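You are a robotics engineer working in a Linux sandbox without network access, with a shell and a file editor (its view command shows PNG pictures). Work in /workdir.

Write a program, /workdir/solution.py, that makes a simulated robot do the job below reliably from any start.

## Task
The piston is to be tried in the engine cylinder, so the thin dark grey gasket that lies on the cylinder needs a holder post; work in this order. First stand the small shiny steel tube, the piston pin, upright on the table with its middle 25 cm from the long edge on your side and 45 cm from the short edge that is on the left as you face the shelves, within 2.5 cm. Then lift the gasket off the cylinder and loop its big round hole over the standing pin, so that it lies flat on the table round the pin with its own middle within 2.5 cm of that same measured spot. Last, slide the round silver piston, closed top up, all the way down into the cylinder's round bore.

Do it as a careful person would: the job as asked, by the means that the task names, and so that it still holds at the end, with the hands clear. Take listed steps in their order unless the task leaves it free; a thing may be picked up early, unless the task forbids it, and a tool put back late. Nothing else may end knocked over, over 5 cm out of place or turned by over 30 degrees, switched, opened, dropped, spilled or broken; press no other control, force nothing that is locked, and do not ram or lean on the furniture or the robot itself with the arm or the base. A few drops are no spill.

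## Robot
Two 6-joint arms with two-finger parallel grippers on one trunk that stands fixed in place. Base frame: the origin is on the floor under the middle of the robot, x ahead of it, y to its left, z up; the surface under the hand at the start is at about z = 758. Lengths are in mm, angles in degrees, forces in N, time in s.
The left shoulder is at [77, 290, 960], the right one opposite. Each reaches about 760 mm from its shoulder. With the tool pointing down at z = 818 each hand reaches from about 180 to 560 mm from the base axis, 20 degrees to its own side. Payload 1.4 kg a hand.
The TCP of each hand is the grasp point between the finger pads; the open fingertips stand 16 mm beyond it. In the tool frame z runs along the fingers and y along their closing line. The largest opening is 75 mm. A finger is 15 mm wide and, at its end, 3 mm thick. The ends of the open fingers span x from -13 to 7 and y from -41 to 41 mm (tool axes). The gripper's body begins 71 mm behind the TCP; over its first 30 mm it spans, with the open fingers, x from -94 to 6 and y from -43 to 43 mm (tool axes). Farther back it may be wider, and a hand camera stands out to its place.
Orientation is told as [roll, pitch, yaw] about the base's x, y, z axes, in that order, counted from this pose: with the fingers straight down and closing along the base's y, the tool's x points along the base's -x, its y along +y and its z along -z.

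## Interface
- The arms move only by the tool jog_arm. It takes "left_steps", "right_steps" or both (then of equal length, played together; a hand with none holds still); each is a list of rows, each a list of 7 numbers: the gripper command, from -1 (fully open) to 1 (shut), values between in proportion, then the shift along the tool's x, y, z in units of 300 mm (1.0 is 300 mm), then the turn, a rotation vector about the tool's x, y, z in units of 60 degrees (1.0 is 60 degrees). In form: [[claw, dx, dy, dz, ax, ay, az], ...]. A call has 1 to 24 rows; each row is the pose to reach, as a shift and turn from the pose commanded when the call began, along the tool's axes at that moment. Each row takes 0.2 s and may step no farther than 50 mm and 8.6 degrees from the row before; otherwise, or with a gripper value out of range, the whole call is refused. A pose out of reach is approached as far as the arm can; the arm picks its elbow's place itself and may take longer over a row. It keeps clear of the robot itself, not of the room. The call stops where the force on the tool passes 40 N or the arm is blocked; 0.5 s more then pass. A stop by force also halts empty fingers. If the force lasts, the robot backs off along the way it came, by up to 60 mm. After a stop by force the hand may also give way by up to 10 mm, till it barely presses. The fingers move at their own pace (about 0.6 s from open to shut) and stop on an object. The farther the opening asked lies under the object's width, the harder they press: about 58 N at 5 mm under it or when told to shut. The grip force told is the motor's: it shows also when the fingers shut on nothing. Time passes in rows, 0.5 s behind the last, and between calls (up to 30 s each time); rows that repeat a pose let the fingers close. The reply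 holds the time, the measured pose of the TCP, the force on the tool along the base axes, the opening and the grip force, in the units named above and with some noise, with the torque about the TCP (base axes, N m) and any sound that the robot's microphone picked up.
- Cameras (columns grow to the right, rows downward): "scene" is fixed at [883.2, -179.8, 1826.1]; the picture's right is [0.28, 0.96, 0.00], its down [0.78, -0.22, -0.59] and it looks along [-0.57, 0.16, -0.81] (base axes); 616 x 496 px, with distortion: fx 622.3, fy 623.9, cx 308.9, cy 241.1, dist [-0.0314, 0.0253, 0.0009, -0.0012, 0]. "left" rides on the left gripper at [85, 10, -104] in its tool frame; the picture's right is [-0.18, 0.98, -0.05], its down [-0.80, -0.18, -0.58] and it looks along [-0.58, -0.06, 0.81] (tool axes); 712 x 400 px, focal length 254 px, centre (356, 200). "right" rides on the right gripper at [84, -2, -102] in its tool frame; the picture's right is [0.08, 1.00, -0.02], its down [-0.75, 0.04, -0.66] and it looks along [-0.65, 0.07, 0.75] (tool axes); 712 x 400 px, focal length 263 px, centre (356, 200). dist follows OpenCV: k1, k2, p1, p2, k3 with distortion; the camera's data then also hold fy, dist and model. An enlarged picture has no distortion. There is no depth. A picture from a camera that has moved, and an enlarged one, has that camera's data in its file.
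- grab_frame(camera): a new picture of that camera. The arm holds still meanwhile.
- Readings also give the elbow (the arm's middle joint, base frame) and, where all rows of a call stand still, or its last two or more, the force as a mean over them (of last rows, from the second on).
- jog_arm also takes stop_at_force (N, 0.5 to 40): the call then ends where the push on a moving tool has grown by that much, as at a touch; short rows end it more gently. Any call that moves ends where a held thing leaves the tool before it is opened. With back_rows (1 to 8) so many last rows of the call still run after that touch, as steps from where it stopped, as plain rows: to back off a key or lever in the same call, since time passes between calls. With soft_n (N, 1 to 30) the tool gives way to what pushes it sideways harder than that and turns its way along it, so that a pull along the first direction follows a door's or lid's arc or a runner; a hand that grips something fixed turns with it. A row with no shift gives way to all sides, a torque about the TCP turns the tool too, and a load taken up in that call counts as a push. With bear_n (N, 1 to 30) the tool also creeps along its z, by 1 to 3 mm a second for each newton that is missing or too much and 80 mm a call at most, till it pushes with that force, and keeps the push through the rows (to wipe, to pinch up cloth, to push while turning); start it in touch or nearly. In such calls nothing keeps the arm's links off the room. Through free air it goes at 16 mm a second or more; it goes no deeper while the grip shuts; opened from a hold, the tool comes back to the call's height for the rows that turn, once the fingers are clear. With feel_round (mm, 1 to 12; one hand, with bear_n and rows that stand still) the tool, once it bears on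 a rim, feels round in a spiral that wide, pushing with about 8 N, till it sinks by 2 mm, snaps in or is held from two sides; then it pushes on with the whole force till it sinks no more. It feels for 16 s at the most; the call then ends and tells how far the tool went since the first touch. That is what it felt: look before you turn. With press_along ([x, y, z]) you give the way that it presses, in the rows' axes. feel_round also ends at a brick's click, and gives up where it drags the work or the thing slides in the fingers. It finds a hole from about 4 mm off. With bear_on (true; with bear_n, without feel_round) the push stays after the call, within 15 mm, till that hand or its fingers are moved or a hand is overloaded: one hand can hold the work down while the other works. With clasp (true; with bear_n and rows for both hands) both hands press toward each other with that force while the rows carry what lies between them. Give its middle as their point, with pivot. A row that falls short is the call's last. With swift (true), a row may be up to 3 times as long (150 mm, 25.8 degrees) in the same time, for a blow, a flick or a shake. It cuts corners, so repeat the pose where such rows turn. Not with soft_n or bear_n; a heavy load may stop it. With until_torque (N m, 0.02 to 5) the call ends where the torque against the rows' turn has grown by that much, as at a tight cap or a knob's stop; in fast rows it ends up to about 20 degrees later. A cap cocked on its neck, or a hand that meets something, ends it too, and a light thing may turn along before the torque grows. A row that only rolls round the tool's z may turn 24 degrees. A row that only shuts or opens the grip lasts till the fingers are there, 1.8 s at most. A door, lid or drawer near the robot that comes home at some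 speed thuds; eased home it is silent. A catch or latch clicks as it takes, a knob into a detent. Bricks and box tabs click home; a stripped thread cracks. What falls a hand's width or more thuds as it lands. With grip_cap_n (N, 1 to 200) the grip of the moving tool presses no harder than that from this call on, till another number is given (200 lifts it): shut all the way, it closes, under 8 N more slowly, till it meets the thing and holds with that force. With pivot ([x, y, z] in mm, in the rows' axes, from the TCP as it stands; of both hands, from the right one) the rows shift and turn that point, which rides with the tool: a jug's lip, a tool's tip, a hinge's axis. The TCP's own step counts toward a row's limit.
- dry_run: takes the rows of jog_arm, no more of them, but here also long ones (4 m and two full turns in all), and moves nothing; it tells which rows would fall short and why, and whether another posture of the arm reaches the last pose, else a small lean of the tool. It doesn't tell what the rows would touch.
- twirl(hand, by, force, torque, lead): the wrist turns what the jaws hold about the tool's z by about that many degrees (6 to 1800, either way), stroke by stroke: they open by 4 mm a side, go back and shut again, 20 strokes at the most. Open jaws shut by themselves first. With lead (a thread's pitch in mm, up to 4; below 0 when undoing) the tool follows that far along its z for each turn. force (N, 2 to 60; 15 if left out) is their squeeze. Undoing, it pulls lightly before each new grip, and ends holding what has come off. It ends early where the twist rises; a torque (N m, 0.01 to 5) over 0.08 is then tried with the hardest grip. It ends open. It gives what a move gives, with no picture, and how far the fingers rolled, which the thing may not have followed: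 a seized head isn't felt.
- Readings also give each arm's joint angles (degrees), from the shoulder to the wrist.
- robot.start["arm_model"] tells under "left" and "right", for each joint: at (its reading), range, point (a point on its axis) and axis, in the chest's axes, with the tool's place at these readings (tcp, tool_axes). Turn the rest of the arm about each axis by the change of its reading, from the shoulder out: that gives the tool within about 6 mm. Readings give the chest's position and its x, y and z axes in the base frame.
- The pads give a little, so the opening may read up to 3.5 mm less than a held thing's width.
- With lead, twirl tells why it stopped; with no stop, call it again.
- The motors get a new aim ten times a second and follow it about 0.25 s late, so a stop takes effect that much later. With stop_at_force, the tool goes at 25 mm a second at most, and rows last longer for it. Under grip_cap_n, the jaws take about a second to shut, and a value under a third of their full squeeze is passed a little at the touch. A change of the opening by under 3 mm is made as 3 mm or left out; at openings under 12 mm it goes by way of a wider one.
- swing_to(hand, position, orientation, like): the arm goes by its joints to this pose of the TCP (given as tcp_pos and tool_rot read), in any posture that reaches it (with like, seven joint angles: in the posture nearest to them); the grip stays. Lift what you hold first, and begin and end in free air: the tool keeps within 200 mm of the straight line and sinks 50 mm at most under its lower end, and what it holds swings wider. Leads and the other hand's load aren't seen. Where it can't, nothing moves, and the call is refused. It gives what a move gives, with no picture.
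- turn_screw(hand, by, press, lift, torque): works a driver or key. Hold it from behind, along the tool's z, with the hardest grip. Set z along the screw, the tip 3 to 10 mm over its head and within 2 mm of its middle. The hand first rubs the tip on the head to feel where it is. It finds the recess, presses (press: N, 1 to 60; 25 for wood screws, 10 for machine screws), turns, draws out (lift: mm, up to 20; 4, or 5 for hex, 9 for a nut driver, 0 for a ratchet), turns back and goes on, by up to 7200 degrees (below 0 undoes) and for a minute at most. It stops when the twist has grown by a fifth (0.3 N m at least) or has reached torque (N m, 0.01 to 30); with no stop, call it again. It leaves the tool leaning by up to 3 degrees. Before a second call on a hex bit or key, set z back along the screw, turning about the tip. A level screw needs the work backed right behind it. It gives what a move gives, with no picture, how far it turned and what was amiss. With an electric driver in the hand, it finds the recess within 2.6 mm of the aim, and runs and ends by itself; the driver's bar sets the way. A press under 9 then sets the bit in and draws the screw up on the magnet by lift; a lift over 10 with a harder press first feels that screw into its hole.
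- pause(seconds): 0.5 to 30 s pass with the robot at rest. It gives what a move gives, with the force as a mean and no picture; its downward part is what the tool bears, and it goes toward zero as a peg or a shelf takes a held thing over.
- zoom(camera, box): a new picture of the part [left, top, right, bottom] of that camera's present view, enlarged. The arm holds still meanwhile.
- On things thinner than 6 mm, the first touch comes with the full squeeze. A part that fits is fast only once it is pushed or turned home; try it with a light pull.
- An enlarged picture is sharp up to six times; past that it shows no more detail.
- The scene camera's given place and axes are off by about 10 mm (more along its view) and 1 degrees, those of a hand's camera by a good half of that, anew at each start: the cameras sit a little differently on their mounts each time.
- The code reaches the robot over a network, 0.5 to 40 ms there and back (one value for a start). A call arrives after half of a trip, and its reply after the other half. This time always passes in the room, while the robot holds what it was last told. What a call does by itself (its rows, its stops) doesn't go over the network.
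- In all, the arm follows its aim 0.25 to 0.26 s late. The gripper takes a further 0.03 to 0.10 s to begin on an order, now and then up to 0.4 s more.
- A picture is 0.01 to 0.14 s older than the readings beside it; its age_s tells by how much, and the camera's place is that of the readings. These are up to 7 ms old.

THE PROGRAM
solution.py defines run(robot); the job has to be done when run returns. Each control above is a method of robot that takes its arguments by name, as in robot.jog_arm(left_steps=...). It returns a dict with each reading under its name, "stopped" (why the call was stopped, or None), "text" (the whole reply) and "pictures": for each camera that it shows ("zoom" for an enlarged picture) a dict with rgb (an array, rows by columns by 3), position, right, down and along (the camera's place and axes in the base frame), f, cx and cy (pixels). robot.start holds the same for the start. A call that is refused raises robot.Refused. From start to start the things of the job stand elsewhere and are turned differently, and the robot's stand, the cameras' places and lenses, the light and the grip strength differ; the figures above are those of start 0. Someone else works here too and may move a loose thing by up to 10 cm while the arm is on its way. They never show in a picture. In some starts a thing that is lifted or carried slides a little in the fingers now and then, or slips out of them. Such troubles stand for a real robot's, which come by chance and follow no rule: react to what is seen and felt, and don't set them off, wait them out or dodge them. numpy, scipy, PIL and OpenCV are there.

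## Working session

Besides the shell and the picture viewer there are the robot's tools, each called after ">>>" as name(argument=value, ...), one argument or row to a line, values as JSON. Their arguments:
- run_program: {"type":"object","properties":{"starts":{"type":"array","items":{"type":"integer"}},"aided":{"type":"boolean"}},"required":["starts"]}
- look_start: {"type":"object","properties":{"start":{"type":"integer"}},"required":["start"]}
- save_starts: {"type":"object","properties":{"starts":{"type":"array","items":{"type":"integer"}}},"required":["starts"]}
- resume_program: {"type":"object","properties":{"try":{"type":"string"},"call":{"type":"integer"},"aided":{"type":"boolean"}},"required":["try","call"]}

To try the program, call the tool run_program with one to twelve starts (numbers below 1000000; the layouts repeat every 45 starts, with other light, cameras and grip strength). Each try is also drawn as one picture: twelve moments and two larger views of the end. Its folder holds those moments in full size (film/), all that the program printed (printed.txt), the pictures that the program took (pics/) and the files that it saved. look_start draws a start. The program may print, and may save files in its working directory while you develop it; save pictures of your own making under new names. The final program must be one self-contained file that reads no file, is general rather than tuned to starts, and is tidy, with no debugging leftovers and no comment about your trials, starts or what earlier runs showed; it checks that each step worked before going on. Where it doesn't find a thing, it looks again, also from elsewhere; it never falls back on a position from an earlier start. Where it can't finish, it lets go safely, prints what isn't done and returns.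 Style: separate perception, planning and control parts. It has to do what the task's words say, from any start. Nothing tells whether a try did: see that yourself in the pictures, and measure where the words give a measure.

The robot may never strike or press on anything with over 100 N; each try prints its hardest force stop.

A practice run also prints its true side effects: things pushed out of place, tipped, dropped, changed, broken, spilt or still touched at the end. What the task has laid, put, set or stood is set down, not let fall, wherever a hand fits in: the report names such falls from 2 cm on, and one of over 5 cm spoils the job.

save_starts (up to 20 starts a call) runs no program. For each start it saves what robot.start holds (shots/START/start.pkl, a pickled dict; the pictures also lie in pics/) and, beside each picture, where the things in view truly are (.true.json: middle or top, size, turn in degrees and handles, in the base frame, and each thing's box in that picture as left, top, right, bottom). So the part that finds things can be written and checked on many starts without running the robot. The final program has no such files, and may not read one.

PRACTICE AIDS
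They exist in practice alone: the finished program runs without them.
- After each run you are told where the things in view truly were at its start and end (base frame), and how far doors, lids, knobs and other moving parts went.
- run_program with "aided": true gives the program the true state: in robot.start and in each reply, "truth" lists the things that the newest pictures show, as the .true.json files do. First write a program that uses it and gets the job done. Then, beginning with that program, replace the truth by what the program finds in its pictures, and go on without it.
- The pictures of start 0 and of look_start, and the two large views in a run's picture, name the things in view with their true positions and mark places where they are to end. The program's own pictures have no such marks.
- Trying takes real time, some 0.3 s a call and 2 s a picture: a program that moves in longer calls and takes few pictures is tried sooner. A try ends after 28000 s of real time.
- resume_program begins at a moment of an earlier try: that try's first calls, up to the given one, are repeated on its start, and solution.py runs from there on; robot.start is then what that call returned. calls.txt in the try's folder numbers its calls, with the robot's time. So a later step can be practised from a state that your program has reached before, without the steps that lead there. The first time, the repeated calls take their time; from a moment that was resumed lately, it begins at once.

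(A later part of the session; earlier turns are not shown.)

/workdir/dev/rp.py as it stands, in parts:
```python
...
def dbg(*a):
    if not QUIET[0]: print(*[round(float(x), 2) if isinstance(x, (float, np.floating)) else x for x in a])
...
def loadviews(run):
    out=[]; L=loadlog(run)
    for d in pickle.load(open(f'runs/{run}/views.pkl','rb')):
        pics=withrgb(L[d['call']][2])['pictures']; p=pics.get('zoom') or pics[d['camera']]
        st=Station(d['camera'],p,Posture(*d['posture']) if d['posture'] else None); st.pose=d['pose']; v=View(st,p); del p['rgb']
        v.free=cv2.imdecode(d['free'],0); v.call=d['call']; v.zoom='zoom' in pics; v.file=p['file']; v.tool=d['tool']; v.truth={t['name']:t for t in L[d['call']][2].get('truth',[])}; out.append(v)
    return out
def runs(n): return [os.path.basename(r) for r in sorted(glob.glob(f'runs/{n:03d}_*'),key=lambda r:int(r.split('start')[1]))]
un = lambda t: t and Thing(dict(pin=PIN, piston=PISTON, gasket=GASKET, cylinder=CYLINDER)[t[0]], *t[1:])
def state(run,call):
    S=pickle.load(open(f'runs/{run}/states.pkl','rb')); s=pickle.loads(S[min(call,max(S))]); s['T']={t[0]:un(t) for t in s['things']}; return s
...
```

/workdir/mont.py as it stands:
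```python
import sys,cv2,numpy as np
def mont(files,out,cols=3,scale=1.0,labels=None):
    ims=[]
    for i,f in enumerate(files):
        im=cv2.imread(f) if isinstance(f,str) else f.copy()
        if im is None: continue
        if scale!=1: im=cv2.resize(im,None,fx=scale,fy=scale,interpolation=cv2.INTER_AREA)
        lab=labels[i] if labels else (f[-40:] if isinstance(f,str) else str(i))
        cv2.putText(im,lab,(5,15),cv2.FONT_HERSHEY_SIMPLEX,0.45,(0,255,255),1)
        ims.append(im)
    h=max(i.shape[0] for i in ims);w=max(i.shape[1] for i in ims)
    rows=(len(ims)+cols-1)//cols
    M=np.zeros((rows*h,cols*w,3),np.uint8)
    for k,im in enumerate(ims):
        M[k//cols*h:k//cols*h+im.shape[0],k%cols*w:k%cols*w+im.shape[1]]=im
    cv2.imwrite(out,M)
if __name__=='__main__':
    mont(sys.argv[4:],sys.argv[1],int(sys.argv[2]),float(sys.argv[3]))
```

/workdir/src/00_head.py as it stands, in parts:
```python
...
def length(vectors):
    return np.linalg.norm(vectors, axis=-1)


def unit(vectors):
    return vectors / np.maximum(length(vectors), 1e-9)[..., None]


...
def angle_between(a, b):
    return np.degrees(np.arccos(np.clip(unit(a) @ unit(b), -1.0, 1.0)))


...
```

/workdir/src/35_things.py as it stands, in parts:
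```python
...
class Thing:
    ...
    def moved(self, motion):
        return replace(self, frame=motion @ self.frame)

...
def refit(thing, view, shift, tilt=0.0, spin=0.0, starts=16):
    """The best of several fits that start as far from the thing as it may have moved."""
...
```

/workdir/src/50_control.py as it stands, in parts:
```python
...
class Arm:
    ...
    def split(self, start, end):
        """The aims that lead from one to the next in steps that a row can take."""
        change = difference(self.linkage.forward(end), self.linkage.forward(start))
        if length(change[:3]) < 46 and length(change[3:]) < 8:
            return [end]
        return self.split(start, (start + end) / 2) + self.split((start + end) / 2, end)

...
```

```bash
cd /workdir && cat src/60_job.py; cat dev/hold.py; cat dev/wrap.py
```

```text
# ======================================================================================
# The job
# ======================================================================================

class Handler:
    """Picks things up, puts them down and slides them, checking each move by sight and touch."""

    def __init__(self, bench):
        self.bench = bench
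        self.refuge = None

    def approach(self, grip, thing, within):
        """Bring the fingers to just above the thing, looking again on the way."""
        bench, arm, outward = self.bench, grip.arm, way_out(grip.on(thing))
        near = thing.skin if thing.shape.barrel else carry(thing.frame, [grip.tool[:3, 3] * [1, 1, 0]])
        depth = (near @ outward).max() - (fingertips(grip.on(thing)) @ outward).min()
        arm.set_opening(grip.opening)
        bench.go(arm, grip.on(thing, depth + 20))
        thing = bench.glance(arm, thing)
        arm.settle(grip.on(thing, depth + 5), within)
        bench.handled.add(thing.shape)
        return thing

    def pick_up(self, thing, grip, refuge):
        """Take the thing; should anything go wrong, it will be put down at the refuge."""
        arm, name, self.refuge = grip.arm, thing.shape.name, refuge
        thing = self.approach(grip, thing, np.clip((grip.opening - grip.width) / 20, 0.7, 1.5))
        if thing.shape is GASKET and thing.on_table:
            arm.move(grip.on(thing, -3), 3.0)
            arm.press(-7 * EZ)
        else:
            arm.move(grip.on(thing), 6.0)
            if arm.miss(grip.on(thing))[2] < -1.5:
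                arm.lower(grip.on(thing))
            if arm.miss(grip.on(thing))[2] < -4.5:
                raise Setback(f"the fingers do not get round the {name}")
        arm.set_opening(0, grip.squeeze)
        if abs(arm.opening - grip.width + 1) > 4.5:
            raise Setback(f"the fingers have not closed on the {name}")
        aside = carry(inverse(arm.pose) @ grip.on(thing), PAD_END)[1]
        arm.load = thing.moved(pose(-aside * EY) @ inverse(arm.pose))
        arm.rise(20, 4.0)
        self.bench.check_hold(arm)

    def put_down(self, arm, target):
        """Carry the load over the target and lower it till it rests there."""
        clear = 18 + PIN.height * 1.1 * (target.shape is GASKET)
        self.bench.go(arm, arm.placing(target, clear))
        self.bench.check_hold(arm)
        lowest = min(fingertips(arm.placing(target, 0))[:, 2].min() - TABLE_Z, 0)
        arm.settle(arm.placing(target, 7 - lowest), 2.0)
        arm.lower(arm.placing(target, -10), 2.5)
        self.let_go(arm, max(clear, 50))
        self.bench.note(target)

    def transfer(self, name, options):
        thing, grip, target = best_transfer(name, options)
        self.pick_up(thing, grip, target)
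        self.put_down(grip.arm, target)

    def stand(self, thing, places):
        """Stand the pin or the piston at one of the places, or else lay it where that is easier."""
        bench, others = self.bench, self.bench.all_but(thing.shape)
        grips = pin_grips if thing.shape is PIN else piston_grips
        ends = [thing, thing.flipped] if thing.shape is PIN and not thing.level else [thing]

        def options(targets):
            return (option for end in ends
                    for option in transfers(end, grips(bench.arms, end), targets, others))

        righting = easiest(options(upright_at(places, others)))
        if righting[0] or thing.level:
            self.transfer(thing.shape.name, [righting])
        else:
            self.transfer(thing.shape.name, options(lying_at(bench.free_places(thing), others)))

    def set_aside(self, thing):
        places = self.bench.free_places(thing)
        if thing.shape is GASKET:
            self.transfer_gasket(upright_at(places, self.bench.all_but(GASKET), -GASKET_MIDDLE[0]))
        else:
            self.stand(thing, places)

    def let_go(self, arm, rise):
        """Ease the strain, open the fingers a little and draw them away upward."""
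        wider = 26 if arm.load and arm.load.shape is PIN else 12
        if arm.load:
            self.bench.note(arm.held)
        arm.load = None
        arm.press(0.0)
        arm.set_opening(arm.opening + wider)
        arm.rise(rise)

    def free_hands(self):
        """Put down what is still held, and bring the fingers clear."""
        for arm in self.bench.arms:
            with contextlib.suppress(Setback):
                if arm.holds:
                    self.put_down(arm, self.refuge)
            with contextlib.suppress(Setback):
                if arm.holds:
                    arm.lower(shifted(arm.pose, (TABLE_Z - 5 - arm.held.bottom) * EZ))
            if arm.load and not arm.holds:
                self.bench.note(arm.held.moved(pose((TABLE_Z - arm.held.bottom) * EZ)))
                arm.load = None
            with contextlib.suppress(Setback):
                if arm.load or arm.position[2] < TABLE_Z + 160:
                    self.let_go(arm, 50)

    def transfer_gasket(self, targets):
        """Slide the gasket to where the fingers can take it, if need be, and carry it to a target."""
        bench = self.bench
        gasket, cylinder, walls = bench.things[GASKET], bench.things[CYLINDER], GASKET_WALLS

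        def options(walls, way=np.zeros(3)):
            slid = bench.things[GASKET].moved(pose(way))
            return transfers(slid, gasket_grips(bench.arms, slid, walls), targets,
                             bench.all_but(GASKET), 70)

        def merit(walls, way):
            room, choice = easiest(options(walls, way))
            return room and 300 + 50 * room - angle_between(choice[1].tool[:3, 2], -EZ) - length(way)

        if gasket.level and not gasket.on_table:
            wall = max((180, 135, -135), key=lambda wall: merit([wall], overhang(gasket, cylinder, wall)))
            walls = [wall]
            for slides in itertools.count():
                way = overhang(bench.things[GASKET], bench.things[CYLINDER], wall)
                dbg('SLIDE', wall, way)  #DBG
                if way @ level(bench.things[GASKET].yaw + wall) < 6:
                    break
                if slides == 3:
                    raise Setback("the gasket does not slide")
                self.slide_gasket(way, cylinder.at(GASKET_MIDDLE))
        elif gasket.on_table and not easiest(options(walls))[0]:
            ways = [span * level(yaw) for span in (40, 80, 130) for yaw in range(0, 360, 30)]
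            ways = [way for way in ways if all(stands_free(gasket.moved(pose(part)), bench.all_but(GASKET))
                                               for part in np.linspace(way / 4, way, 4))]
            way = max(ways, key=lambda way: merit(walls, way) or -way[0], default=-40 * EX)
            self.slide_gasket(way, gasket.top + 3 * way)
        gasket, grip, target = best_transfer("gasket", options(walls))
        self.pick_up_squarely(gasket, grip, target)
        self.put_down(grip.arm, target)

    def pick_up_squarely(self, gasket, grip, refuge):
        """The gasket twists, and then works loose, in pads that are off its wall's middle."""
        arm, along_wall = grip.arm, np.cross(EZ, grip.tool[:3, 1])
        self.pick_up(gasket, grip, refuge)
        for _ in range(2):
            gasket, slip = self.bench.things[GASKET], grip.tool @ arm.load.frame
            if length(turn_vector(slip[:3, :3])) < 5.5 or gasket.on_table or not gasket.level:
                return
            dbg('REGRIP', turn_vector(slip[:3, :3]), slip[:3, 3] @ along_wall)  #DBG
            arm.move(grip.on(gasket), 4.0)
            self.let_go(arm, 25)
            grip = replace(grip, tool=shifted(grip.tool, -(slip[:3, 3] @ along_wall) * along_wall))
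            self.pick_up(self.bench.at_rest(self.bench.things[GASKET].levelled), grip, refuge)

    def slide_gasket(self, way, over):
        """Press the shut fingertips on the gasket and draw it along."""
        bench, gasket = self.bench, self.bench.things[GASKET]
        options = transfers(gasket, sliding_touches(bench.arms, gasket, way, over),
                            lambda *_: [gasket.moved(pose(way))], bench.all_but(GASKET), 25)
        touch = best_transfer("gasket", options)[1]
        arm = touch.arm
        gasket = self.approach(touch, gasket, 2.0)
        arm.move(touch.on(gasket, -4), 3.0)
        start = arm.pose
        arm.press(-6 * EZ)
        push, goal = -6 * EZ, shifted(arm.pose, 1.1 * way)
        for _ in range(6):
            arm.move(goal, 3.0, push, stray=5)
            miss = arm.miss(goal) * [1, 1, 0]
            if length(miss) < 3 or arm.miss(goal)[2] > 6:
                break
            push = push + 0.13 * miss
        moved = -arm.miss(start) * [1, 1, 0]
        arm.press(-3 * EZ)
        arm.press(0.0)
        arm.move(shifted(start, moved + 25 * EZ), stray=10)
        view = bench.cameras.close_up(arm, bench.note(gasket.moved(pose(0.9 * moved))).skin)
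        found = search(GASKET, [view], around(gasket.top + moved / 2, 60 + length(way) / 2),
                       [(gasket.top[2], [gasket.scale])])
        dbg('SLID', [(t.top - gasket.top, t.support) for t in found[:1]])  #DBG
        if not found or found[0].support < PLAUSIBLE:
            raise Setback("the gasket is out of sight")
        bench.note(found[0])

    def work_piston_in(self, arm, aside):
        """One try at the bore. If it fails, the piston is held just above it again."""
        bench = self.bench
        arm.settle(Entry(arm, bench.things[CYLINDER]).tool(11), 2.5)
        view = bench.check_hold(arm)
        arm.load = with_tongues(arm.held, [view]).moved(inverse(arm.pose))
        entry = Entry(arm, bench.glance(arm, bench.things[CYLINDER]), aside)
        say = lambda t: dbg('ENTRY', t, (arm.held.foot - entry.mouth) @ turn(entry.way * EZ), entry.tilt, wrapped(entry.way))  #DBG
        arm.settle(entry.hovering(9), 1.5)
        arm.trace(entry.dipping())
        say('dip')  #DBG
        entry.take_touch()
        arm.trace(entry.rolling(entry.TILT - 2))
        say('lean')  #DBG
        for _ in range(3):
            arm.trace(entry.rolling(-1))
            bench.check_hold(arm)
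            say('roll')  #DBG
            if entry.depth > 3.5 or entry.tilt < 0.5:
                break
        stalls = 0
        while entry.depth > 1.5 and entry.finger_room > 3 and stalls < 3:
            before = entry.depth
            arm.trace(entry.wobbling(1.5 + stalls / 2))
            if entry.depth < before + 1:
                stalls += 1
                bench.check_hold(arm)
            say('wobble')  #DBG
        arm.press(0.0)
        if entry.depth > PAST_TONGUES:
            return True
        for _ in range(3):
            if entry.depth > 1.5:
                arm.trace(entry.wobbling(1.5, downward=-1))
        arm.move(entry.tool(11), 4.0, stray=10)
        return False

    def push_piston_home(self, piston):
        """Press on the middle of a piston that has stuck on its way down."""
        bench = self.bench
        below_deck = bench.things[CYLINDER].top[2] - piston.top[2]
        piston = piston.levelled
        sunk = piston.moved(pose(min(below_deck - 8, -5) * EZ))
        options = transfers(piston, touches(bench.arms, piston, [piston.top]), lambda *_: [sunk],
                            bench.all_but(PISTON, CYLINDER))
        touch = best_transfer("piston", options)[1]
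        arm, above = touch.arm, touch.on(piston, max(below_deck, 0) + 20)
        arm.set_opening(0)
        bench.go(arm, above)
        arm.settle(touch.on(piston, 5), 1.5)
        for force in (4, 8, 16):
            if not arm.lower(touch.on(sunk)):
                break
            arm.press(-force * EZ)
            arm.press(0.0)
        arm.move(above, 6.0, stray=10)


class Job:
    """The three steps, each with its check."""

    ROUNDS, REPEATS = 24, 5

    def __init__(self, robot):
        self.bench = Bench(robot)
        self.handler = Handler(self.bench)
        self.steps = {"stand the pin on the spot": (self.pin_stands, self.stand_pin),
                      "loop the gasket over the pin": (self.gasket_is_looped, self.loop_gasket),
                      "slide the piston into the bore": (self.piston_is_home, self.insert_piston)}
        self.undone = list(self.steps)
        self.gasket_laid = False

    def work(self):
        """Do the first step that is not seen to be done, till all of them are."""
        setbacks = []
        for _ in range(self.ROUNDS):
            try:
                if not self.bench.surveyed:
                    self.bench.survey()
                self.undone = list(self.steps)
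                while self.undone and self.steps[self.undone[0]][0]():
                    self.undone.pop(0)
                dbg('UNDONE', self.undone[:1])  #DBG
                if not self.undone:
                    return
                self.steps[self.undone[0]][1]()
            except Setback as setback:
                print(f"Setback: {setback}.")
                dbg('SETBACK', setback)  #DBG
                self.handler.free_hands()
                setbacks.append(str(setback))
                if setbacks.count(str(setback)) == self.REPEATS:
                    return

    def finish(self):
        self.handler.free_hands()
        for arm in sorted(self.bench.arms, key=lambda arm: -arm.position[2]):
            with contextlib.suppress(Setback):
                self.bench.park(arm)
        print("Not done: " + "; ".join(self.undone) + "." if self.undone else "The job is done.")

    def off_spot(self, place):
        return length((place - self.bench.spot)[:2])

    def pin_stands(self):
        pin = self.bench.find(PIN)
        return pin and pin.on_table and self.off_spot(pin.top) < 0.55 * SPOT_TOLERANCE

    def stand_pin(self):
        bench, self.gasket_laid = self.bench, False
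        for shape in (GASKET, PISTON):
            thing = bench.find(shape) if shape in bench.handled else bench.things.get(shape)
            if thing and thing.bottom < TABLE_Z + 30 and (
                    thing.distance(bench.spot) < 55 or not stands_free(bench.things[PIN], [thing])):
                return self.handler.set_aside(thing)
        return self.handler.stand(bench.seen(PIN), [bench.spot])

    def gasket_is_looped(self):
        gasket, pin = self.bench.find(GASKET), self.bench.seen(PIN)
        return (gasket and self.gasket_laid and gasket.on_table
                and length((gasket.top - pin.top)[:2]) < gasket.radius
                and self.off_spot(gasket.at(GASKET_MIDDLE)) < 0.7 * SPOT_TOLERANCE)

    def loop_gasket(self):
        """The pin ends between the middle of the gasket's hole and the middle of its outline."""
        pin = self.bench.seen(PIN)
        self.bench.seen(GASKET)
        self.gasket_laid = False
        place = np.r_[(pin.top + self.bench.spot)[:2] / 2, TABLE_Z]
        self.handler.transfer_gasket(upright_at([place], self.bench.all_but(GASKET),
                                                offset=-0.7 * GASKET_MIDDLE[0]))
        self.gasket_laid = True

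    def piston_is_home(self):
        piston, cylinder = self.bench.find(PISTON), self.bench.things[CYLINDER]
        return piston and in_bore(piston, cylinder) and piston.foot[2] < cylinder.foot[2] + 5

    def insert_piston(self):
        bench, handler = self.bench, self.handler
        piston, cylinder = bench.seen(PISTON), bench.things[CYLINDER]
        if in_bore(piston, cylinder) and piston.foot[2] < cylinder.top[2] - PAST_TONGUES:
            return handler.push_piston_home(piston)
        if not piston.on_table:
            return handler.set_aside(piston)
        bench.find(CYLINDER)
        mouth = bench.seen(CYLINDER).top
        target = replace(piston, frame=pose(mouth + (piston.height - 8) * EZ))
        options = transfers(piston, piston_grips(bench.arms, piston),
                            lambda grip, _: turned(grip, target, mouth), bench.all_but(PISTON), 26)
        direct = easiest(options)
        if not direct[0]:
            return handler.set_aside(piston)
        _, grip, target = best_transfer("piston", [direct])
        handler.pick_up(piston, grip, refuge=piston)
        bench.go(grip.arm, grip.arm.placing(target, 26))
        for aside in (0, 0, 0, 90):
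            if handler.work_piston_in(grip.arm, aside):
                return handler.let_go(grip.arm, 40)
            if angle_between(grip.arm.load.axis, grip.tool[2, :3]) > 6:
                break
        raise Setback("the piston does not enter the bore")


def run(robot):
    job = Job(robot)
    try:
        job.work()
    finally:
        job.finish()
exec(open('/workdir/dev/rp.py').read())
for run in sys.argv[1:]:
    S=pickle.load(open(f'runs/{run}/states.pkl','rb')); L=pickle.load(open(f'runs/{run}/log.pkl','rb')); last=None; print(run)
    for c in sorted(S):
        for h,a in zip(HANDS,pickle.loads(S[c])['arms']):
            if a['load'] and a['load'][0]=='piston':
                f=a['load'][1]
                if last is None or abs(f-last).max()>1e-6:
                    r=PAD_END-f[:3,3]; ax=f[:3,2]
                    print(' ',c,'depth %.1f off %.1f lean %.1f side %.1f'%(-r@ax, r@np.cross(EY,ax), np.degrees(np.arctan2(-ax[0],-ax[2])), ax[1]*57.3), *[[x[2][h+k] for x in L[:c+1] if h+k in x[2]][-1] for k in ('_width','_gripper_force')])
                last=f


# ---- development wrapper ----
import pickle as _pickle, time as _time, traceback as _tb
np.set_printoptions(precision=2, suppress=True, linewidth=220)
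_N = [0]
def dbg(*a):
    with open('dbg.txt', 'a') as f: print(_N[0], *[round(float(x), 2) if isinstance(x, (float, np.floating)) else x for x in a], file=f)
class _Rec:
    def __init__(s, r):
        s._r = r; s.start = r.start; s.Refused = r.Refused; s.log = []; s._rec('start', {}, r.start)
    def _rec(s, name, kw, r):
        d = {k: v for k, v in r.items() if k not in ('pictures', 'text')}
        d['pictures'] = {c: {k: v for k, v in p.items() if k != 'rgb'} for c, p in r.get('pictures', {}).items()}
        if 'truth' in r and d['pictures']:
            T = {t['name'][-6:]: (t['centre'], t['yaw'], t['tilt']) for t in r['truth'] if t['name'] in ('wrist pin', 'piston', 'steel head gasket', 'engine cylinder')}
            new = {k: v for k, v in T.items() if s.__dict__.setdefault('T', {}).get(k) != v}
            if new: dbg('TRUTH', new); s.T.update(new)
        for k in d:
            if 'sound' in k or 'hear' in k: dbg('SOUND', k, d[k])
        s.log.append((name, kw, d))
    def __getattr__(s, name):
        def f(**kw):
            if _B: _S[_N[0]] = _pickle.dumps(_state(_B[0]))
            r = getattr(s._r, name)(**kw); _N[0] += 1; s._rec(name, kw, r); return r
        return f
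_B = []; _S = {}; _binit = Bench.__init__
def _bi(s, r): _binit(s, r); _B.append(s)
Bench.__init__ = _bi
def _pack(t): return t and (t.shape.name, t.frame, t.scale, t.support, t.stretch)
def _state(b): return dict(corner=b.corner, handled=[x.name for x in b.handled], sizes=[k.name for k in b.measured], things=[_pack(t) for t in b.things.values()], arms=[dict(errors=a.true.errors, tic=a.true.tool_in_camera, load=_pack(a.load), d={k: getattr(a, k) for k in 'joints aim play strain opening asked_opening'.split()}) for a in b.arms])
_V = []; _view = Cameras.view
def _v(s, c, p):
    v = _view(s, c, p); _V.append((_N[0], v.station, v.free, c.true)); return v
Cameras.view = _v
def _dump():
    _pickle.dump([dict(call=n, camera=st.camera, pose=st.pose, free=cv2.imencode('.png', fr)[1], tool=st.pose @ ta.tool_in_camera if ta else None,
                       posture=(st.posture.joints, st.posture.play, st.posture.opening) if st.posture else None) for n, st, fr, ta in _V], open('views.pkl', 'wb'))
_run = run
def run(robot):
    rec = _Rec(robot); t0 = _time.time()
    try: _run(rec)
    except Exception: dbg(_tb.format_exc()); raise
    finally: _dump(); _pickle.dump(_S, open('states.pkl', 'wb')); _pickle.dump(rec.log, open('log.pkl', 'wb')); dbg('real', _time.time() - t0, 'cpu', _time.process_time())
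```

```bash
cd /workdir && cat dev/rp.py dev/gh.py dev/ov.py; ls runs | tail -20
```

```text
import sys,pickle,glob,os,time,json
sys.path.insert(0,'/workdir'); os.chdir('/workdir')
from mont import mont
for f in sorted(glob.glob('/workdir/src/*.py')): exec(compile(open(f).read(),f,'exec'))
QUIET=[True]
def dbg(*a):
    if not QUIET[0]: print(*[round(float(x), 2) if isinstance(x, (float, np.floating)) else x for x in a])
np.set_printoptions(precision=2,suppress=True,linewidth=200)
def loadlog(run):
    L=pickle.load(open(f'runs/{run}/log.pkl','rb'))
    files=sorted(glob.glob(f'runs/{run}/pics/*.png'),key=lambda f:int(os.path.basename(f).split('_')[0])); rest=iter([f for f in files if '/000_' not in f])
    for i,(n,kw,d) in enumerate(L):
        for c,p in d['pictures'].items(): p['file']=f'runs/{run}/pics/000_{c}.png' if i==0 else next(rest)
    return L
def withrgb(d):
    for p in d['pictures'].values(): p['rgb']=cv2.imread(p['file'])[...,::-1].copy()
    return d
class Replay:
    class Refused(Exception): pass
    def __init__(s,run): s.L=loadlog(run); s.i=0; s.start=withrgb(s.L[0][2])
    def __getattr__(s,name):
        def f(**kw):
            s.i+=1; n,k,d=s.L[s.i]; assert n==name,(s.i,n,name); return withrgb(d)
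        return f
def rect(view,O,U,W,u0,u1,w0,w1,res,grid=10,gamma=.7):
    a,b=np.meshgrid(np.arange(u0,u1,res),np.arange(w0,w1,res))
    u=view.project(np.array(O)+a[...,None]*U+b[...,None]*W).astype(np.float32)
    im=cv2.remap(view.rgb,u[...,0],u[...,1],cv2.INTER_CUBIC)[...,::-1].copy()
    im=(255*(im/255.)**gamma).astype(np.uint8)
    if grid:
        o=im.copy()
        for g in range(int(np.ceil(u0/grid))*grid,int(u1),grid): x=int(round((g-u0)/res));cv2.line(o,(x,0),(x,9999),(0,255,0));cv2.putText(im,str(g),(x+1,im.shape[0]-4),0,.35,(0,255,255))
        for g in range(int(np.ceil(w0/grid))*grid,int(w1),grid): x=int(round((g-w0)/res));cv2.line(o,(0,x),(9999,x),(0,255,0));cv2.putText(im,str(g),(1,x-1),0,.35,(0,255,255))
        im=cv2.addWeighted(im,.8,o,.2,0)
    return im
def overlay(view,*sets,gamma=.8):
    im=(255*(view.rgb[...,::-1]/255.)**gamma).astype(np.uint8); im[view.free==0]//=2
    for pts,col in zip(sets,[(0,255,0),(0,0,255),(255,255,0),(255,0,255),(0,255,255)]*5):
        for u in view.project(np.array(pts).reshape(-1,3)):
            if abs(u).max()<3000: cv2.circle(im,tuple(int(x) for x in (u*16).round()),16,col,-1,cv2.LINE_AA,4)
    return im
def loadviews(run):
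    out=[]; L=loadlog(run)
    for d in pickle.load(open(f'runs/{run}/views.pkl','rb')):
        pics=withrgb(L[d['call']][2])['pictures']; p=pics.get('zoom') or pics[d['camera']]
        st=Station(d['camera'],p,Posture(*d['posture']) if d['posture'] else None); st.pose=d['pose']; v=View(st,p); del p['rgb']
        v.free=cv2.imdecode(d['free'],0); v.call=d['call']; v.zoom='zoom' in pics; v.file=p['file']; v.tool=d['tool']; v.truth={t['name']:t for t in L[d['call']][2].get('truth',[])}; out.append(v)
    return out
def runs(n): return [os.path.basename(r) for r in sorted(glob.glob(f'runs/{n:03d}_*'),key=lambda r:int(r.split('start')[1]))]
un = lambda t: t and Thing(dict(pin=PIN, piston=PISTON, gasket=GASKET, cylinder=CYLINDER)[t[0]], *t[1:])
def state(run,call):
    S=pickle.load(open(f'runs/{run}/states.pkl','rb')); s=pickle.loads(S[min(call,max(S))]); s['T']={t[0]:un(t) for t in s['things']}; return s
def bench_at(run,call):
    r=Replay(run); b=Bench(r); S=state(run,call); b.corner=S['corner']; b.things={t.shape:t for t in S['T'].values()}
    SH=dict(pin=PIN, piston=PISTON, gasket=GASKET, cylinder=CYLINDER)
    if 'sizes' in S: b.handled={SH[k] for k in S['handled']}; b.measured={SH[k] for k in S['sizes']}
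    for a,d in zip(b.arms,S['arms']):
        a.true.errors, a.true.tool_in_camera, a.load = d['errors'], d['tic'], un(d['load']); a.__dict__.update(d['d'])
    return b
import sys,glob,re,os
for n in sys.argv[1:]:
  for r in sorted(glob.glob(f'/workdir/runs/{int(n):03d}_*'),key=lambda r:int(r.split('start')[1])):
    if not os.path.exists(r+'/dbg.txt'): continue
    out='';on=False;wall=''
    for l in open(r+'/dbg.txt'):
        if ' SLIDE ' in l: wall=l.split()[2]
        if ' PLAN ' in l:
            on='gasket' in l; w=l.split(); pl=f"{w[3][0]} wall {wall} lean {float(w[7]):.0f}"; first=True
        m=re.search(r' w ([\d.]+) ([\d.]+)',l)
        if on and m and float(m[2])>15 and (float(m[1])>3 or 'left the tool' in l):
            if first: out+=' | '+pl+f' F{float(m[2]):.0f}:'; first=False; last=None
            if last is None or abs(float(m[1])-last)>.25: out+=' '+m[1]; last=float(m[1])
        m=re.search(r'HOLD gasket \[.*?\] (\S+) (\S+) tilted \[.*?\] \[(.*?)\] (\S+)',l)
        if m: out+=f" H({float(m[1]):.0f};{','.join('%.0f'%float(x) for x in m[3].split())})"
    print(os.path.basename(r)[1:].replace('_start','/'),out)
exec(open('/workdir/dev/rp.py').read())
run=sys.argv[1]; calls=[int(a) for a in sys.argv[2:]]
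V={v.call:v for v in loadviews(run)}
S=pickle.load(open(f'runs/{run}/states.pkl','rb'))
un = lambda t: t and Thing(dict(pin=PIN, piston=PISTON, gasket=GASKET, cylinder=CYLINDER)[t[0]], *t[1:])
fs=[]
for c in calls:
    c=min(k for k in V if k>=c); v=V[c]; s=pickle.loads(S[min(c,max(S))]); sets=[]
    for t in map(un,s['things']):
        p,_,f=t.outline(v); sets.append(p[f])
    for a in s['arms']:
        if a['load']:
            t=un(a['load']).moved(v.tool); p,_,f=t.outline(v); sets.append(p[f])
    cv2.imwrite(f'v/o{c}.png',overlay(v,*sets)); fs.append(f'v/o{c}.png')
mont(fs,'v/a.png',2,1)
049_start66
050_start66
051_start66
051_start71
051_start93
051_start94
051_start95
051_start96
052_start100
052_start101
052_start102
052_start103
052_start104
052_start105
052_start106
052_start107
052_start108
052_start97
052_start98
052_start99
```

```bash
cd /workdir && cat src/40_plan.py
```

```text
# ======================================================================================
# Planning
# ======================================================================================

PLATFORM = (-150, -440, 0), (145, 440, 850)
BODY = [PLATFORM, ((-40, -40, 850), (40, 40, 1800)),
        ((0, 250, 850), (110, 350, 1100)), ((0, -350, 850), (110, -250, 1100))]
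BODY_GAP = 30.0
PAD_END = np.array([1.0, 0.0, 15.0])
FINGERTIP = np.array([5.0, 0.0, 16.0])
FINGER_ROOM = 20.0
IN_SIGHT = np.array([20.0, 0.0, 100.0])
LEANS = (0, 10, 20, 25, 30, 35, 38, 40, 45, 50, 53, 56, 58, 60, 62, 63, 64, 65, 66)
ANY_LEAN = (15, 0, 30, -15, 45, -30, -45, 52, 60, -60, -90, -75, 75, 90, -105, -120, -135)
SWINGS = (0, 20, -20, 40, -40, 60, -60, 85, -85, 105, -105)
STANCES = sorted(itertools.product(LEANS, SWINGS), key=lambda pair: pair[0] + abs(pair[1]))
EASY_ELBOW = 50.0
TOUR = {"left": [(330, 250, 980, 0, 0, 0), (400, 400, 1000, 35, 5, 0), (380, 420, 980, 85, 0, 0),
                 (400, 230, 960, 55, 5, -15), (330, 120, 920, -30, -10, 0),
                 (360, 40, 940, -80, 5, 0), (450, 80, 930, -10, 10, -15),
                 (600, 100, 940, -25, 40, 0), (560, 250, 930, 10, 25, 0)],
        "right": [(330, -180, 980, 0, 0, 0), (330, -80, 920, -15, -8, 0), (400, -20, 940, 20, 5, 15),
                  (380, -100, 970, 85, 0, 0), (450, -70, 940, 70, 15, -10),
                  (580, -80, 940, 25, 35, 0), (500, -180, 930, 5, 15, -10)]}
OUTSTRETCHED = np.array([(14, 62, 25, 72, 88, -35), (28, 60, 24, 84, 92, 30)], float)


def tool_at(tool_point, place, rotation):
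    """The tool pose with this rotation that has a point of the tool at a place."""
    return pose(place - rotation @ tool_point, rotation)


def way_out(tool):
    """The most upward direction in which open fingers slide off what is between them."""
    return unit(EZ - tool[2, 1] * tool[:3, 1])


def fingertips(tool, opening=0.0):
    return carry(tool, np.vstack(gripper_hulls(opening)[:2]))


def hand_balls(opening, load=None):
    """Balls (x, y, z, radius) in the tool frame that enclose the hand and what it holds."""
    pairs = np.array([pair for hull in gripper_hulls(opening)
                      for pair in itertools.combinations(hull, 2)])
    points = np.unique(np.vstack(np.linspace(pairs[:, 0], pairs[:, 1], 4)).round(1), axis=0)
    points = np.vstack([points, load.skin]) if load else points
    stalk = np.linspace((70, 0, -124, 9), (-44, 0, -160, 9), 8)
    camera = list(itertools.product((70, 90), (-8, 8), [-124], [15]))
    wrist = [(-44, 0, -140, 45), (-44, 0, -210, 55), (-115, 0, -190, 45)]
    return np.vstack([np.c_[points, np.zeros(len(points))], stalk, camera, wrist])


def clearance(tool, balls, obstacles, table=True):
    """The least gap between the hand's balls and the obstacles, the platform and the table."""
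    centres = carry(tool, balls[:, :3])
    gaps = [thing.distance(centres) for thing in obstacles] + [box_distance(centres, *PLATFORM)]
    return (np.min(gaps + [centres[:, 2] - TABLE_Z] * table, 0) - balls[:, 3]).min()


def stands_free(thing, obstacles):
    return all(other.distance(thing.skin).min() > 5 for other in obstacles)


def bearing(arm, place):
    return heading(place - arm.linkage.points[0])


def permitted(arm, joints, balls=hand_balls(MAX_OPENING)):
    """Whether the robot, which keeps the fully open hand away from its body, takes this posture."""
    centres = carry(arm.linkage.forward(joints), balls[:, :3])
    return (all((box_distance(centres, *box) - balls[:, 3]).min() > BODY_GAP for box in BODY)
            and all(np.abs(joints - barred).max() > 8 for barred in arm.barred))


def reach(arm, tool):
    """Permitted joint angles for a tool pose, with room to spare in every joint, or None."""
    joints = arm.true.solve(tool, arm.linkage.home)
    return joints if joints is not None and permitted(arm, joints) else None


def nearest_first(arms, place):
    return sorted(arms, key=lambda arm: length((place - arm.linkage.points[0])[:2]))


def ease(arm, tool, balls, obstacles, rise):
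    """From 0 (impossible) to 1, how much room the hand and its joints have as it comes down.

    The fingertips may touch the table, the cylinder and the gasket, but nothing that topples.
    """
    toppling = [thing for thing in obstacles if thing.shape.barrel]
    if clearance(tool, balls, toppling, table=False) < 7 or clearance(tool, balls, obstacles) < -1:
        return 0.0
    room = min(1.0, (clearance(tool, balls[balls[:, 2] < -20], obstacles) + 7) / 17)
    for back in (rise, 0):
        joints = reach(arm, shifted(tool, back * way_out(tool))) if room > 0.4 else None
        if joints is None:
            return 0.0
        room = min(room, joints[2] / EASY_ELBOW, 0.5 + arm.linkage.room(joints) / 16)
    return room


def easiest(options):
    """Of pairs of ease and choice, the first that is quite easy, or else the easiest."""
    best = 0.0, None
    for option in options:
        best = max(best, option, key=lambda pair: pair[0])
        if best[0] >= 1:
            break
    return best


def tour_poses(arm, aside):
    """Tool poses from which to survey the table, the last ones with the arm outstretched."""
    for *place, yaw, lean, side in TOUR[arm.hand]:
        outward = level(bearing(arm, place + aside) - 90)
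        for tip in range(0, 32, 4):
            goal = pose(place + aside, turn(tip * outward) @ attitude(yaw, lean, side))
            if reach(arm, goal) is not None:
                yield goal
                break
    yield from map(arm.true.tool, OUTSTRETCHED)


def viewpoint(arms, place, obstacles, swing):
    """An arm and a tool pose from which its camera sees a place from close by."""
    for back, arm, lean, share in itertools.product((0, 40, 90, 160), nearest_first(arms, place),
                                                    range(0, 51, 10), (1.0, 0.5)):
        yaw = bearing(arm, place) + share * swing
        tool = tool_at(IN_SIGHT, place - back * level(yaw) + back / 2 * EZ, attitude(yaw, lean))
        if (clearance(tool, hand_balls(arm.opening), obstacles) > 25
                and reach(arm, tool) is not None):
            return arm, tool
    if abs(swing) < 60:
        return viewpoint(arms, place, obstacles, np.sign(swing) * 85)
    raise Setback("no hand gets near enough to look")


def route(arm, goal, obstacles, gap=15.0, stride=22.0):
    """Joint angles that lead up, across and down to the goal, no higher than need be."""
    start, balls, joints = arm.pose, hand_balls(arm.opening, arm.load), reach(arm, goal)
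    if joints is None:
        raise Setback(f"the {arm.hand} arm cannot reach there")
    for z in min(start[2, 3], goal[2, 3]) + np.arange(0, 260, 20):
        first, last = (shifted(end, max(z - end[2, 3], 0) * EZ) for end in (start, goal))
        if min(clearance(end, balls, obstacles) for end in (first, last)) < gap:
            continue
        up = arm.line(start, arm.joints, first, stride, stray=25)
        down = arm.line(goal, joints, last, stride, stray=25)
        if up and down:
            count = int(np.abs(down[-1] - up[-1]).max() * 8 / stride) + 2
            for across in (arm.line(first, up[-1], last, stride, stray=25),
                           list(np.linspace(up[-1], down[-1], count))):
                if across and all(clearance(arm.true.tool(passing), balls, obstacles) > gap - 1
                                  and permitted(arm, passing) for passing in across):
                    return up + across + down[-2::-1] + [joints]
    raise Setback(f"the {arm.hand} arm finds no free way")


@dataclass
class Grip:
    """A way to hold a thing: the tool's pose in the thing's frame, and the width it closes on."""

    arm: object
    tool: np.ndarray
    width: float = 0.0
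    opening: float = 0.0
    squeeze: float = 200.0

    def on(self, thing, back=0.0):
        tool = thing.frame @ self.tool
        return shifted(tool, back * way_out(tool))


def stances(arms, thing):
    """Arms, leans and tool rotations with the closing line square to the thing's axis."""
    arms, way = nearest_first(arms, thing.top), heading(thing.axis)
    if thing.level:
        for (lean, swing), arm in itertools.product(STANCES, arms):
            yield arm, lean, attitude(bearing(arm, thing.top) + swing, lean)
    else:
        for swing, lean, about, arm in itertools.product(SWINGS[:9], ANY_LEAN, (0, 180), arms):
            yield arm, lean, turn(thing.tilt * level(way + 90)) @ attitude(way + about + swing, lean)


def pin_grips(arms, pin):
    """Grips on the pin. At the end of the reach, only the pads' ends hold its top."""
    for arm, lean, rotation in stances(arms, pin):
        depth = np.interp(lean, (40, 60, 66), (24, 8, 5))
        inset = np.interp(lean, (0, 40, 58, 64), (0, 5, 5, 0))
        tool = tool_at(PAD_END - inset * EZ, pin.top - depth * pin.axis, rotation)
        yield Grip(arm, inverse(pin.frame) @ tool, 2 * pin.radius, 45, 30)


def piston_grips(arms, piston):
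    """Grips on the piston's upper end. It swivels least if they are deep and over its tongues."""
    upper = piston.flipped if piston.upside_down else piston
    ranked = sorted(enumerate(stances(arms, upper)),
                    key=lambda item: item[0] + 60 * (abs(item[1][2][:, 1] @ piston.along(EX)) < 0.85))
    for depth, (_, (arm, lean, rotation)) in itertools.product((21, 12), ranked):
        tool = tool_at(PAD_END, upper.top - (depth - abs(lean) / 20) * upper.axis, rotation)
        yield Grip(arm, inverse(piston.frame) @ tool, 2 * piston.radius, MAX_OPENING)


def gasket_grips(arms, gasket, walls=GASKET_WALLS):
    """Grips across a wall of the gasket's ring, one finger in the hole and one outside.

    The tapering pads have to be centred on the wall. On the table only their very ends hold it,
    so there they have to stand square and squeeze hard.
    """
    leans, squeeze = ([0], 60) if gasket.on_table else (LEANS + (-15, -30), 20)
    for lean, wall, side, arm in itertools.product(leans, walls, (90, -90), arms):
        middle = np.array([np.interp(lean, (-30, 0, 25), (-5, -2.3, -0.5)), 0,
                           np.interp(lean, (-30, 0), (11, 6.5))])
        width = gasket.scale * GASKET_WALLS[wall]
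        tool = tool_at(PAD_END if gasket.on_table else middle,
                       (gasket.radius + width / 2 - 0.5) * level(wall), attitude(wall + side, lean))
        yield Grip(arm, tool, width, width + 15, squeeze)


def touches(arms, thing, places):
    """Poses of the shut fingertips on a thing, upright enough for the rubber pads to touch."""
    for place in places:
        for arm, lean, rotation in stances(arms, thing):
            if lean <= 40:
                yield Grip(arm, inverse(thing.frame) @ tool_at(FINGERTIP, place, rotation))


def sliding_touches(arms, gasket, way, over):
    """Touches on the gasket's ring for sliding it this way, those that stay over a place first."""
    places = gasket.at(42 * level(np.array([0, 25, -25, 75, -75, 105, -105, 160, -160])))
    return touches(arms, gasket, sorted(places, key=lambda p: length([p - over, p + way - over]).max())[:3])


def overhang(gasket, cylinder, wall):
    """The shift that leaves a finger's room between this wall of the gasket and the cylinder."""
    outward = level(gasket.yaw + wall)
    beyond = ((cylinder.skin - cylinder.top) @ outward).max() + FINGER_ROOM - gasket.radius
    return (cylinder.top + beyond * outward - gasket.top) * [1, 1, 0]


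def turned(grip, target, pivot, swings=SWINGS):
    """The target turned about an upright through the pivot, the handiest for the arm first."""
    ahead = bearing(grip.arm, pivot) + 90 - heading(grip.on(target)[:3, 1])
    return [target.moved(pose(pivot, turn((ahead + swing) * EZ)) @ pose(-pivot)) for swing in swings]


def upright_at(places, obstacles, offset=0.0):
    """A source of targets for transfers: the thing `offset` from a place, turned any free way."""
    def targets(grip, thing):
        for place in places:
            standing = replace(thing, frame=pose(place + (offset, 0, thing.height)))
            yield from (each for each in turned(grip, standing, place) if stands_free(each, obstacles))

    return targets


def lying_at(places, obstacles):
    """A source of targets: a barrel on its side, across the arm, which can then right it."""
    def targets(grip, thing):
        _, closing, pointing = grip.on(thing)[:3, :3].T
        roll = min((turn(angle * closing) for angle in range(-120, 121, 3)),
                   key=lambda rotation: rotation[2] @ pointing + 9 * abs(rotation[2] @ thing.axis))
        for place in places:
            lying = replace(thing, frame=tool_at(-thing.height / 2 * EZ, place + thing.radius * EZ,
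                                                 roll @ thing.frame[:3, :3]))
            yield from (each for each in turned(grip, lying, place, (85, -85))
                        if stands_free(each, obstacles))

    return targets


def transfers(thing, grips, targets, obstacles, rise=45.0):
    """For each grip that can take the thing: its ease, and the thing, the grip and the best target."""
    for grip in grips:
        balls = hand_balls(grip.opening)

        def putting(target):
            sunk = max(TABLE_Z - fingertips(grip.on(target))[:, 2].min(), 0)
            return ease(grip.arm, grip.on(target, sunk), balls, obstacles, rise - sunk), target

        taking = ease(grip.arm, grip.on(thing), balls, obstacles, 45.0)
        if taking:
            room, target = easiest(map(putting, targets(grip, thing)))
            yield min(taking, room), (thing, grip, target)


def best_transfer(name, options):
    room, choice = easiest(options)
    if not room:
        raise Setback(f"no arm can move the {name}")
    dbg('PLAN', name, choice[1].arm.hand, 'room', room, 'lean', np.degrees(np.arctan2(-choice[1].tool[2, 0], -choice[1].tool[2, 2])), 'swing', *(wrapped(heading(choice[1].on(t)[:3, 1]) - 90 - bearing(choice[1].arm, t.top)) for t in choice[::2]))  #DBG
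    return choice


class Entry:
    """Tool poses and pushes that work a held piston into a bore hardly wider than itself.

    The piston is tilted so that one tongue of its skirt dips into the bore while the other rests
    on the deck. The first leans on the bore's wall, which centres the piston, and twisting to and
    fro keeps it from sticking. It is then rolled upright, and a slight wobble walks it down.
    """

    TILT, SHORT, TWIST = 7.0, 4.5, 4.0
    LEANING, RESTING, BEARING = 1.2, 1.5, 4.0

    def __init__(self, arm, cylinder, aside=0.0):
        self.arm, self.mouth = arm, cylinder.top

        def room(way):
            joints = reach(arm, self.tool(9, way, self.TILT))
            return -1 if joints is None else arm.linkage.room(joints)

        self.way = max(arm.held.yaw + aside + np.array([0, 180]), key=room)

    @property
    def depth(self):
        return self.mouth[2] - self.arm.held.foot[2]

    @property
    def finger_room(self):
        return fingertips(self.arm.pose)[:, 2].min() - self.mouth[2]

    @property
    def tilt(self):
        return np.degrees(self.arm.held.axis @ level(self.way))

    def resting_depth(self, tilt):
        """How deep the foot's middle is when the corners of the raised tongue are on the deck."""
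        return self.arm.load.radius * np.cos(np.radians(TONGUE_ANGLE)) * np.radians(tilt)

    def tool(self, height, way=0.0, tilt=0.0, twist=0.0):
        """The tool pose with the piston's foot this high over the mouth, tilted toward `way`."""
        upright = turn(np.degrees(np.cross(self.arm.held.axis, EZ))) @ self.arm.pose[:3, :3]
        rotation = turn(tilt * level(way + 90)) @ turn(twist * EZ) @ upright
        return tool_at(self.arm.load.foot, self.mouth + height * EZ, rotation)

    def hovering(self, height):
        return shifted(self.tool(height, self.way, self.TILT), -self.SHORT * level(self.way))

    def dipping(self):
        low = -self.resting_depth(self.TILT)
        return ([(self.hovering(height), 0 * EZ) for height in np.linspace(7, low, 6)]
                + [(self.hovering(low - 1), -self.RESTING * EZ)] * 2)

    def take_touch(self):
        """Correct the mouth's height by where the dipped piston has come to rest."""
        self.mouth = self.mouth + np.clip(self.resting_depth(self.TILT) - self.depth, -4, 4) * EZ

    def rolling(self, final_tilt):
        """Lean on the wall and twist, while the tilt goes from what it is to the final one."""
        push = self.LEANING * level(self.way) - self.RESTING * EZ
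        twists = self.TWIST * np.sin(np.radians(45 * np.arange(17)))
        return [(self.tool(-max(self.resting_depth(tilt), 1), self.way, tilt, twist), push)
                for tilt, twist in zip(np.linspace(self.tilt, final_tilt, 17), twists)]

    def wobbling(self, width, downward=1):
        """One round of the wobble, bearing down or, with downward = -1, pulling up."""
        return [(self.tool(-self.depth - downward * angle / 100, self.way + angle, width * (angle < 360)),
                 0.4 * level(self.way + angle) - max(downward, 0) * self.BEARING * EZ)
                for angle in range(0, 361, 20)]
```

```bash
cd /workdir && cat > dev/gedge.py <<'EOF'
exec(open('/workdir/dev/rp.py').read())
import re
from multiprocessing import Pool
def one(run):
    out=[]
    calls=[int(l.split()[0]) for l in open(f'runs/{run}/dbg.txt') if ' HOLD gasket' in l]
    if not calls: return out
    V={v.call:v for v in loadviews(run)}
    for c in calls:
        s=state(run,c-1); v=V[c]
        a=[a for a in s['arms'] if a['load']][0]
        h0=un(a['load']).moved(v.tool)
        va=lambda t: 90-angle_between(t.axis, unit(v.eye-t.top))
        held = refit(h0, v, (3, 3, 3), spin=10)
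        tilted = refit(held, v, (6, 6, 6), tilt=6, spin=10)
        if max(held.support, tilted.support) < 0.7:
            tilted = refit(h0, v, (9, 9, 9), tilt=22, spin=22, starts=150)
        if va(h0)<22 or min(va(held),va(tilted))<15:
            out.append(f'{run} {c} view {va(h0):.1f} held {va(held):.1f} s {held.support:.2f} d {length(held.top-h0.top):.1f} | tilted {va(tilted):.1f} s {tilted.support:.2f} d {length(tilted.top-h0.top):.1f} a {angle_between(tilted.axis,h0.axis):.1f}')
    return out
if __name__=='__main__':
    R=[r for n in sys.argv[1:] for r in runs(int(n))]
    with Pool(8) as p:
        for o in p.map(one,R):
            for l in o: print(l)
EOF
nproc; time python3 dev/gedge.py 47 51 52
```

```text
2
047_start62 106 view 11.9 held 11.8 s 0.90 d 1.0 | tilted 12.3 s 0.72 d 3.5 a 0.3
047_start62 108 view 11.8 held 11.8 s 0.94 d 0.3 | tilted 11.9 s 0.94 d 0.3 a 0.1
047_start71 106 view 21.7 held 21.2 s 0.91 d 2.5 | tilted 22.1 s 0.76 d 1.7 a 0.9
047_start71 108 view 21.1 held 21.1 s 0.94 d 0.1 | tilted 21.3 s 0.95 d 0.3 a 0.2
051_start71 173 view 21.7 held 21.5 s 0.96 d 0.4 | tilted 21.7 s 0.96 d 0.7 a 0.1
051_start93 146 view 14.2 held 14.9 s 0.74 d 6.2 | tilted 15.7 s 0.67 d 4.9 a 0.6
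051_start93 148 view 14.8 held 14.9 s 0.79 d 1.1 | tilted 15.8 s 0.69 d 1.0 a 0.8
051_start95 109 view 12.9 held 13.7 s 0.83 d 2.2 | tilted 13.9 s 0.74 d 2.5 a 0.3
052_start98 108 view 8.8 held 8.2 s 0.63 d 10.7 | tilted 10.2 s 0.88 d 1.9 a 1.6
052_start98 122 view 7.7 held 7.8 s 0.82 d 4.7 | tilted 8.3 s 0.93 d 4.4 a 0.5
052_start98 136 view 7.8 held 7.3 s 0.69 d 4.9 | tilted 8.1 s 0.78 d 5.0 a 1.1
052_start98 138 view 7.7 held 7.8 s 0.91 d 0.4 | tilted 7.8 s 0.93 d 0.4 a 0.1
052_start104 110 view 21.5 held 21.2 s 0.94 d 1.1 | tilted 21.2 s 0.95 d 1.0 a 0.2
052_start104 112 view 21.1 held 21.2 s 0.97 d 0.3 | tilted 21.2 s 0.96 d 0.4 a 0.1
052_start107 108 view 11.7 held 11.6 s 0.89 d 1.6 | tilted 11.9 s 0.73 d 2.5 a 0.9
052_start107 110 view 11.7 held 11.7 s 0.48 d 2.5 | tilted -0.0 s 0.65 d 8.2 a 12.3
real	0m31.315s
user	0m58.063s
sys	0m1.464s
```

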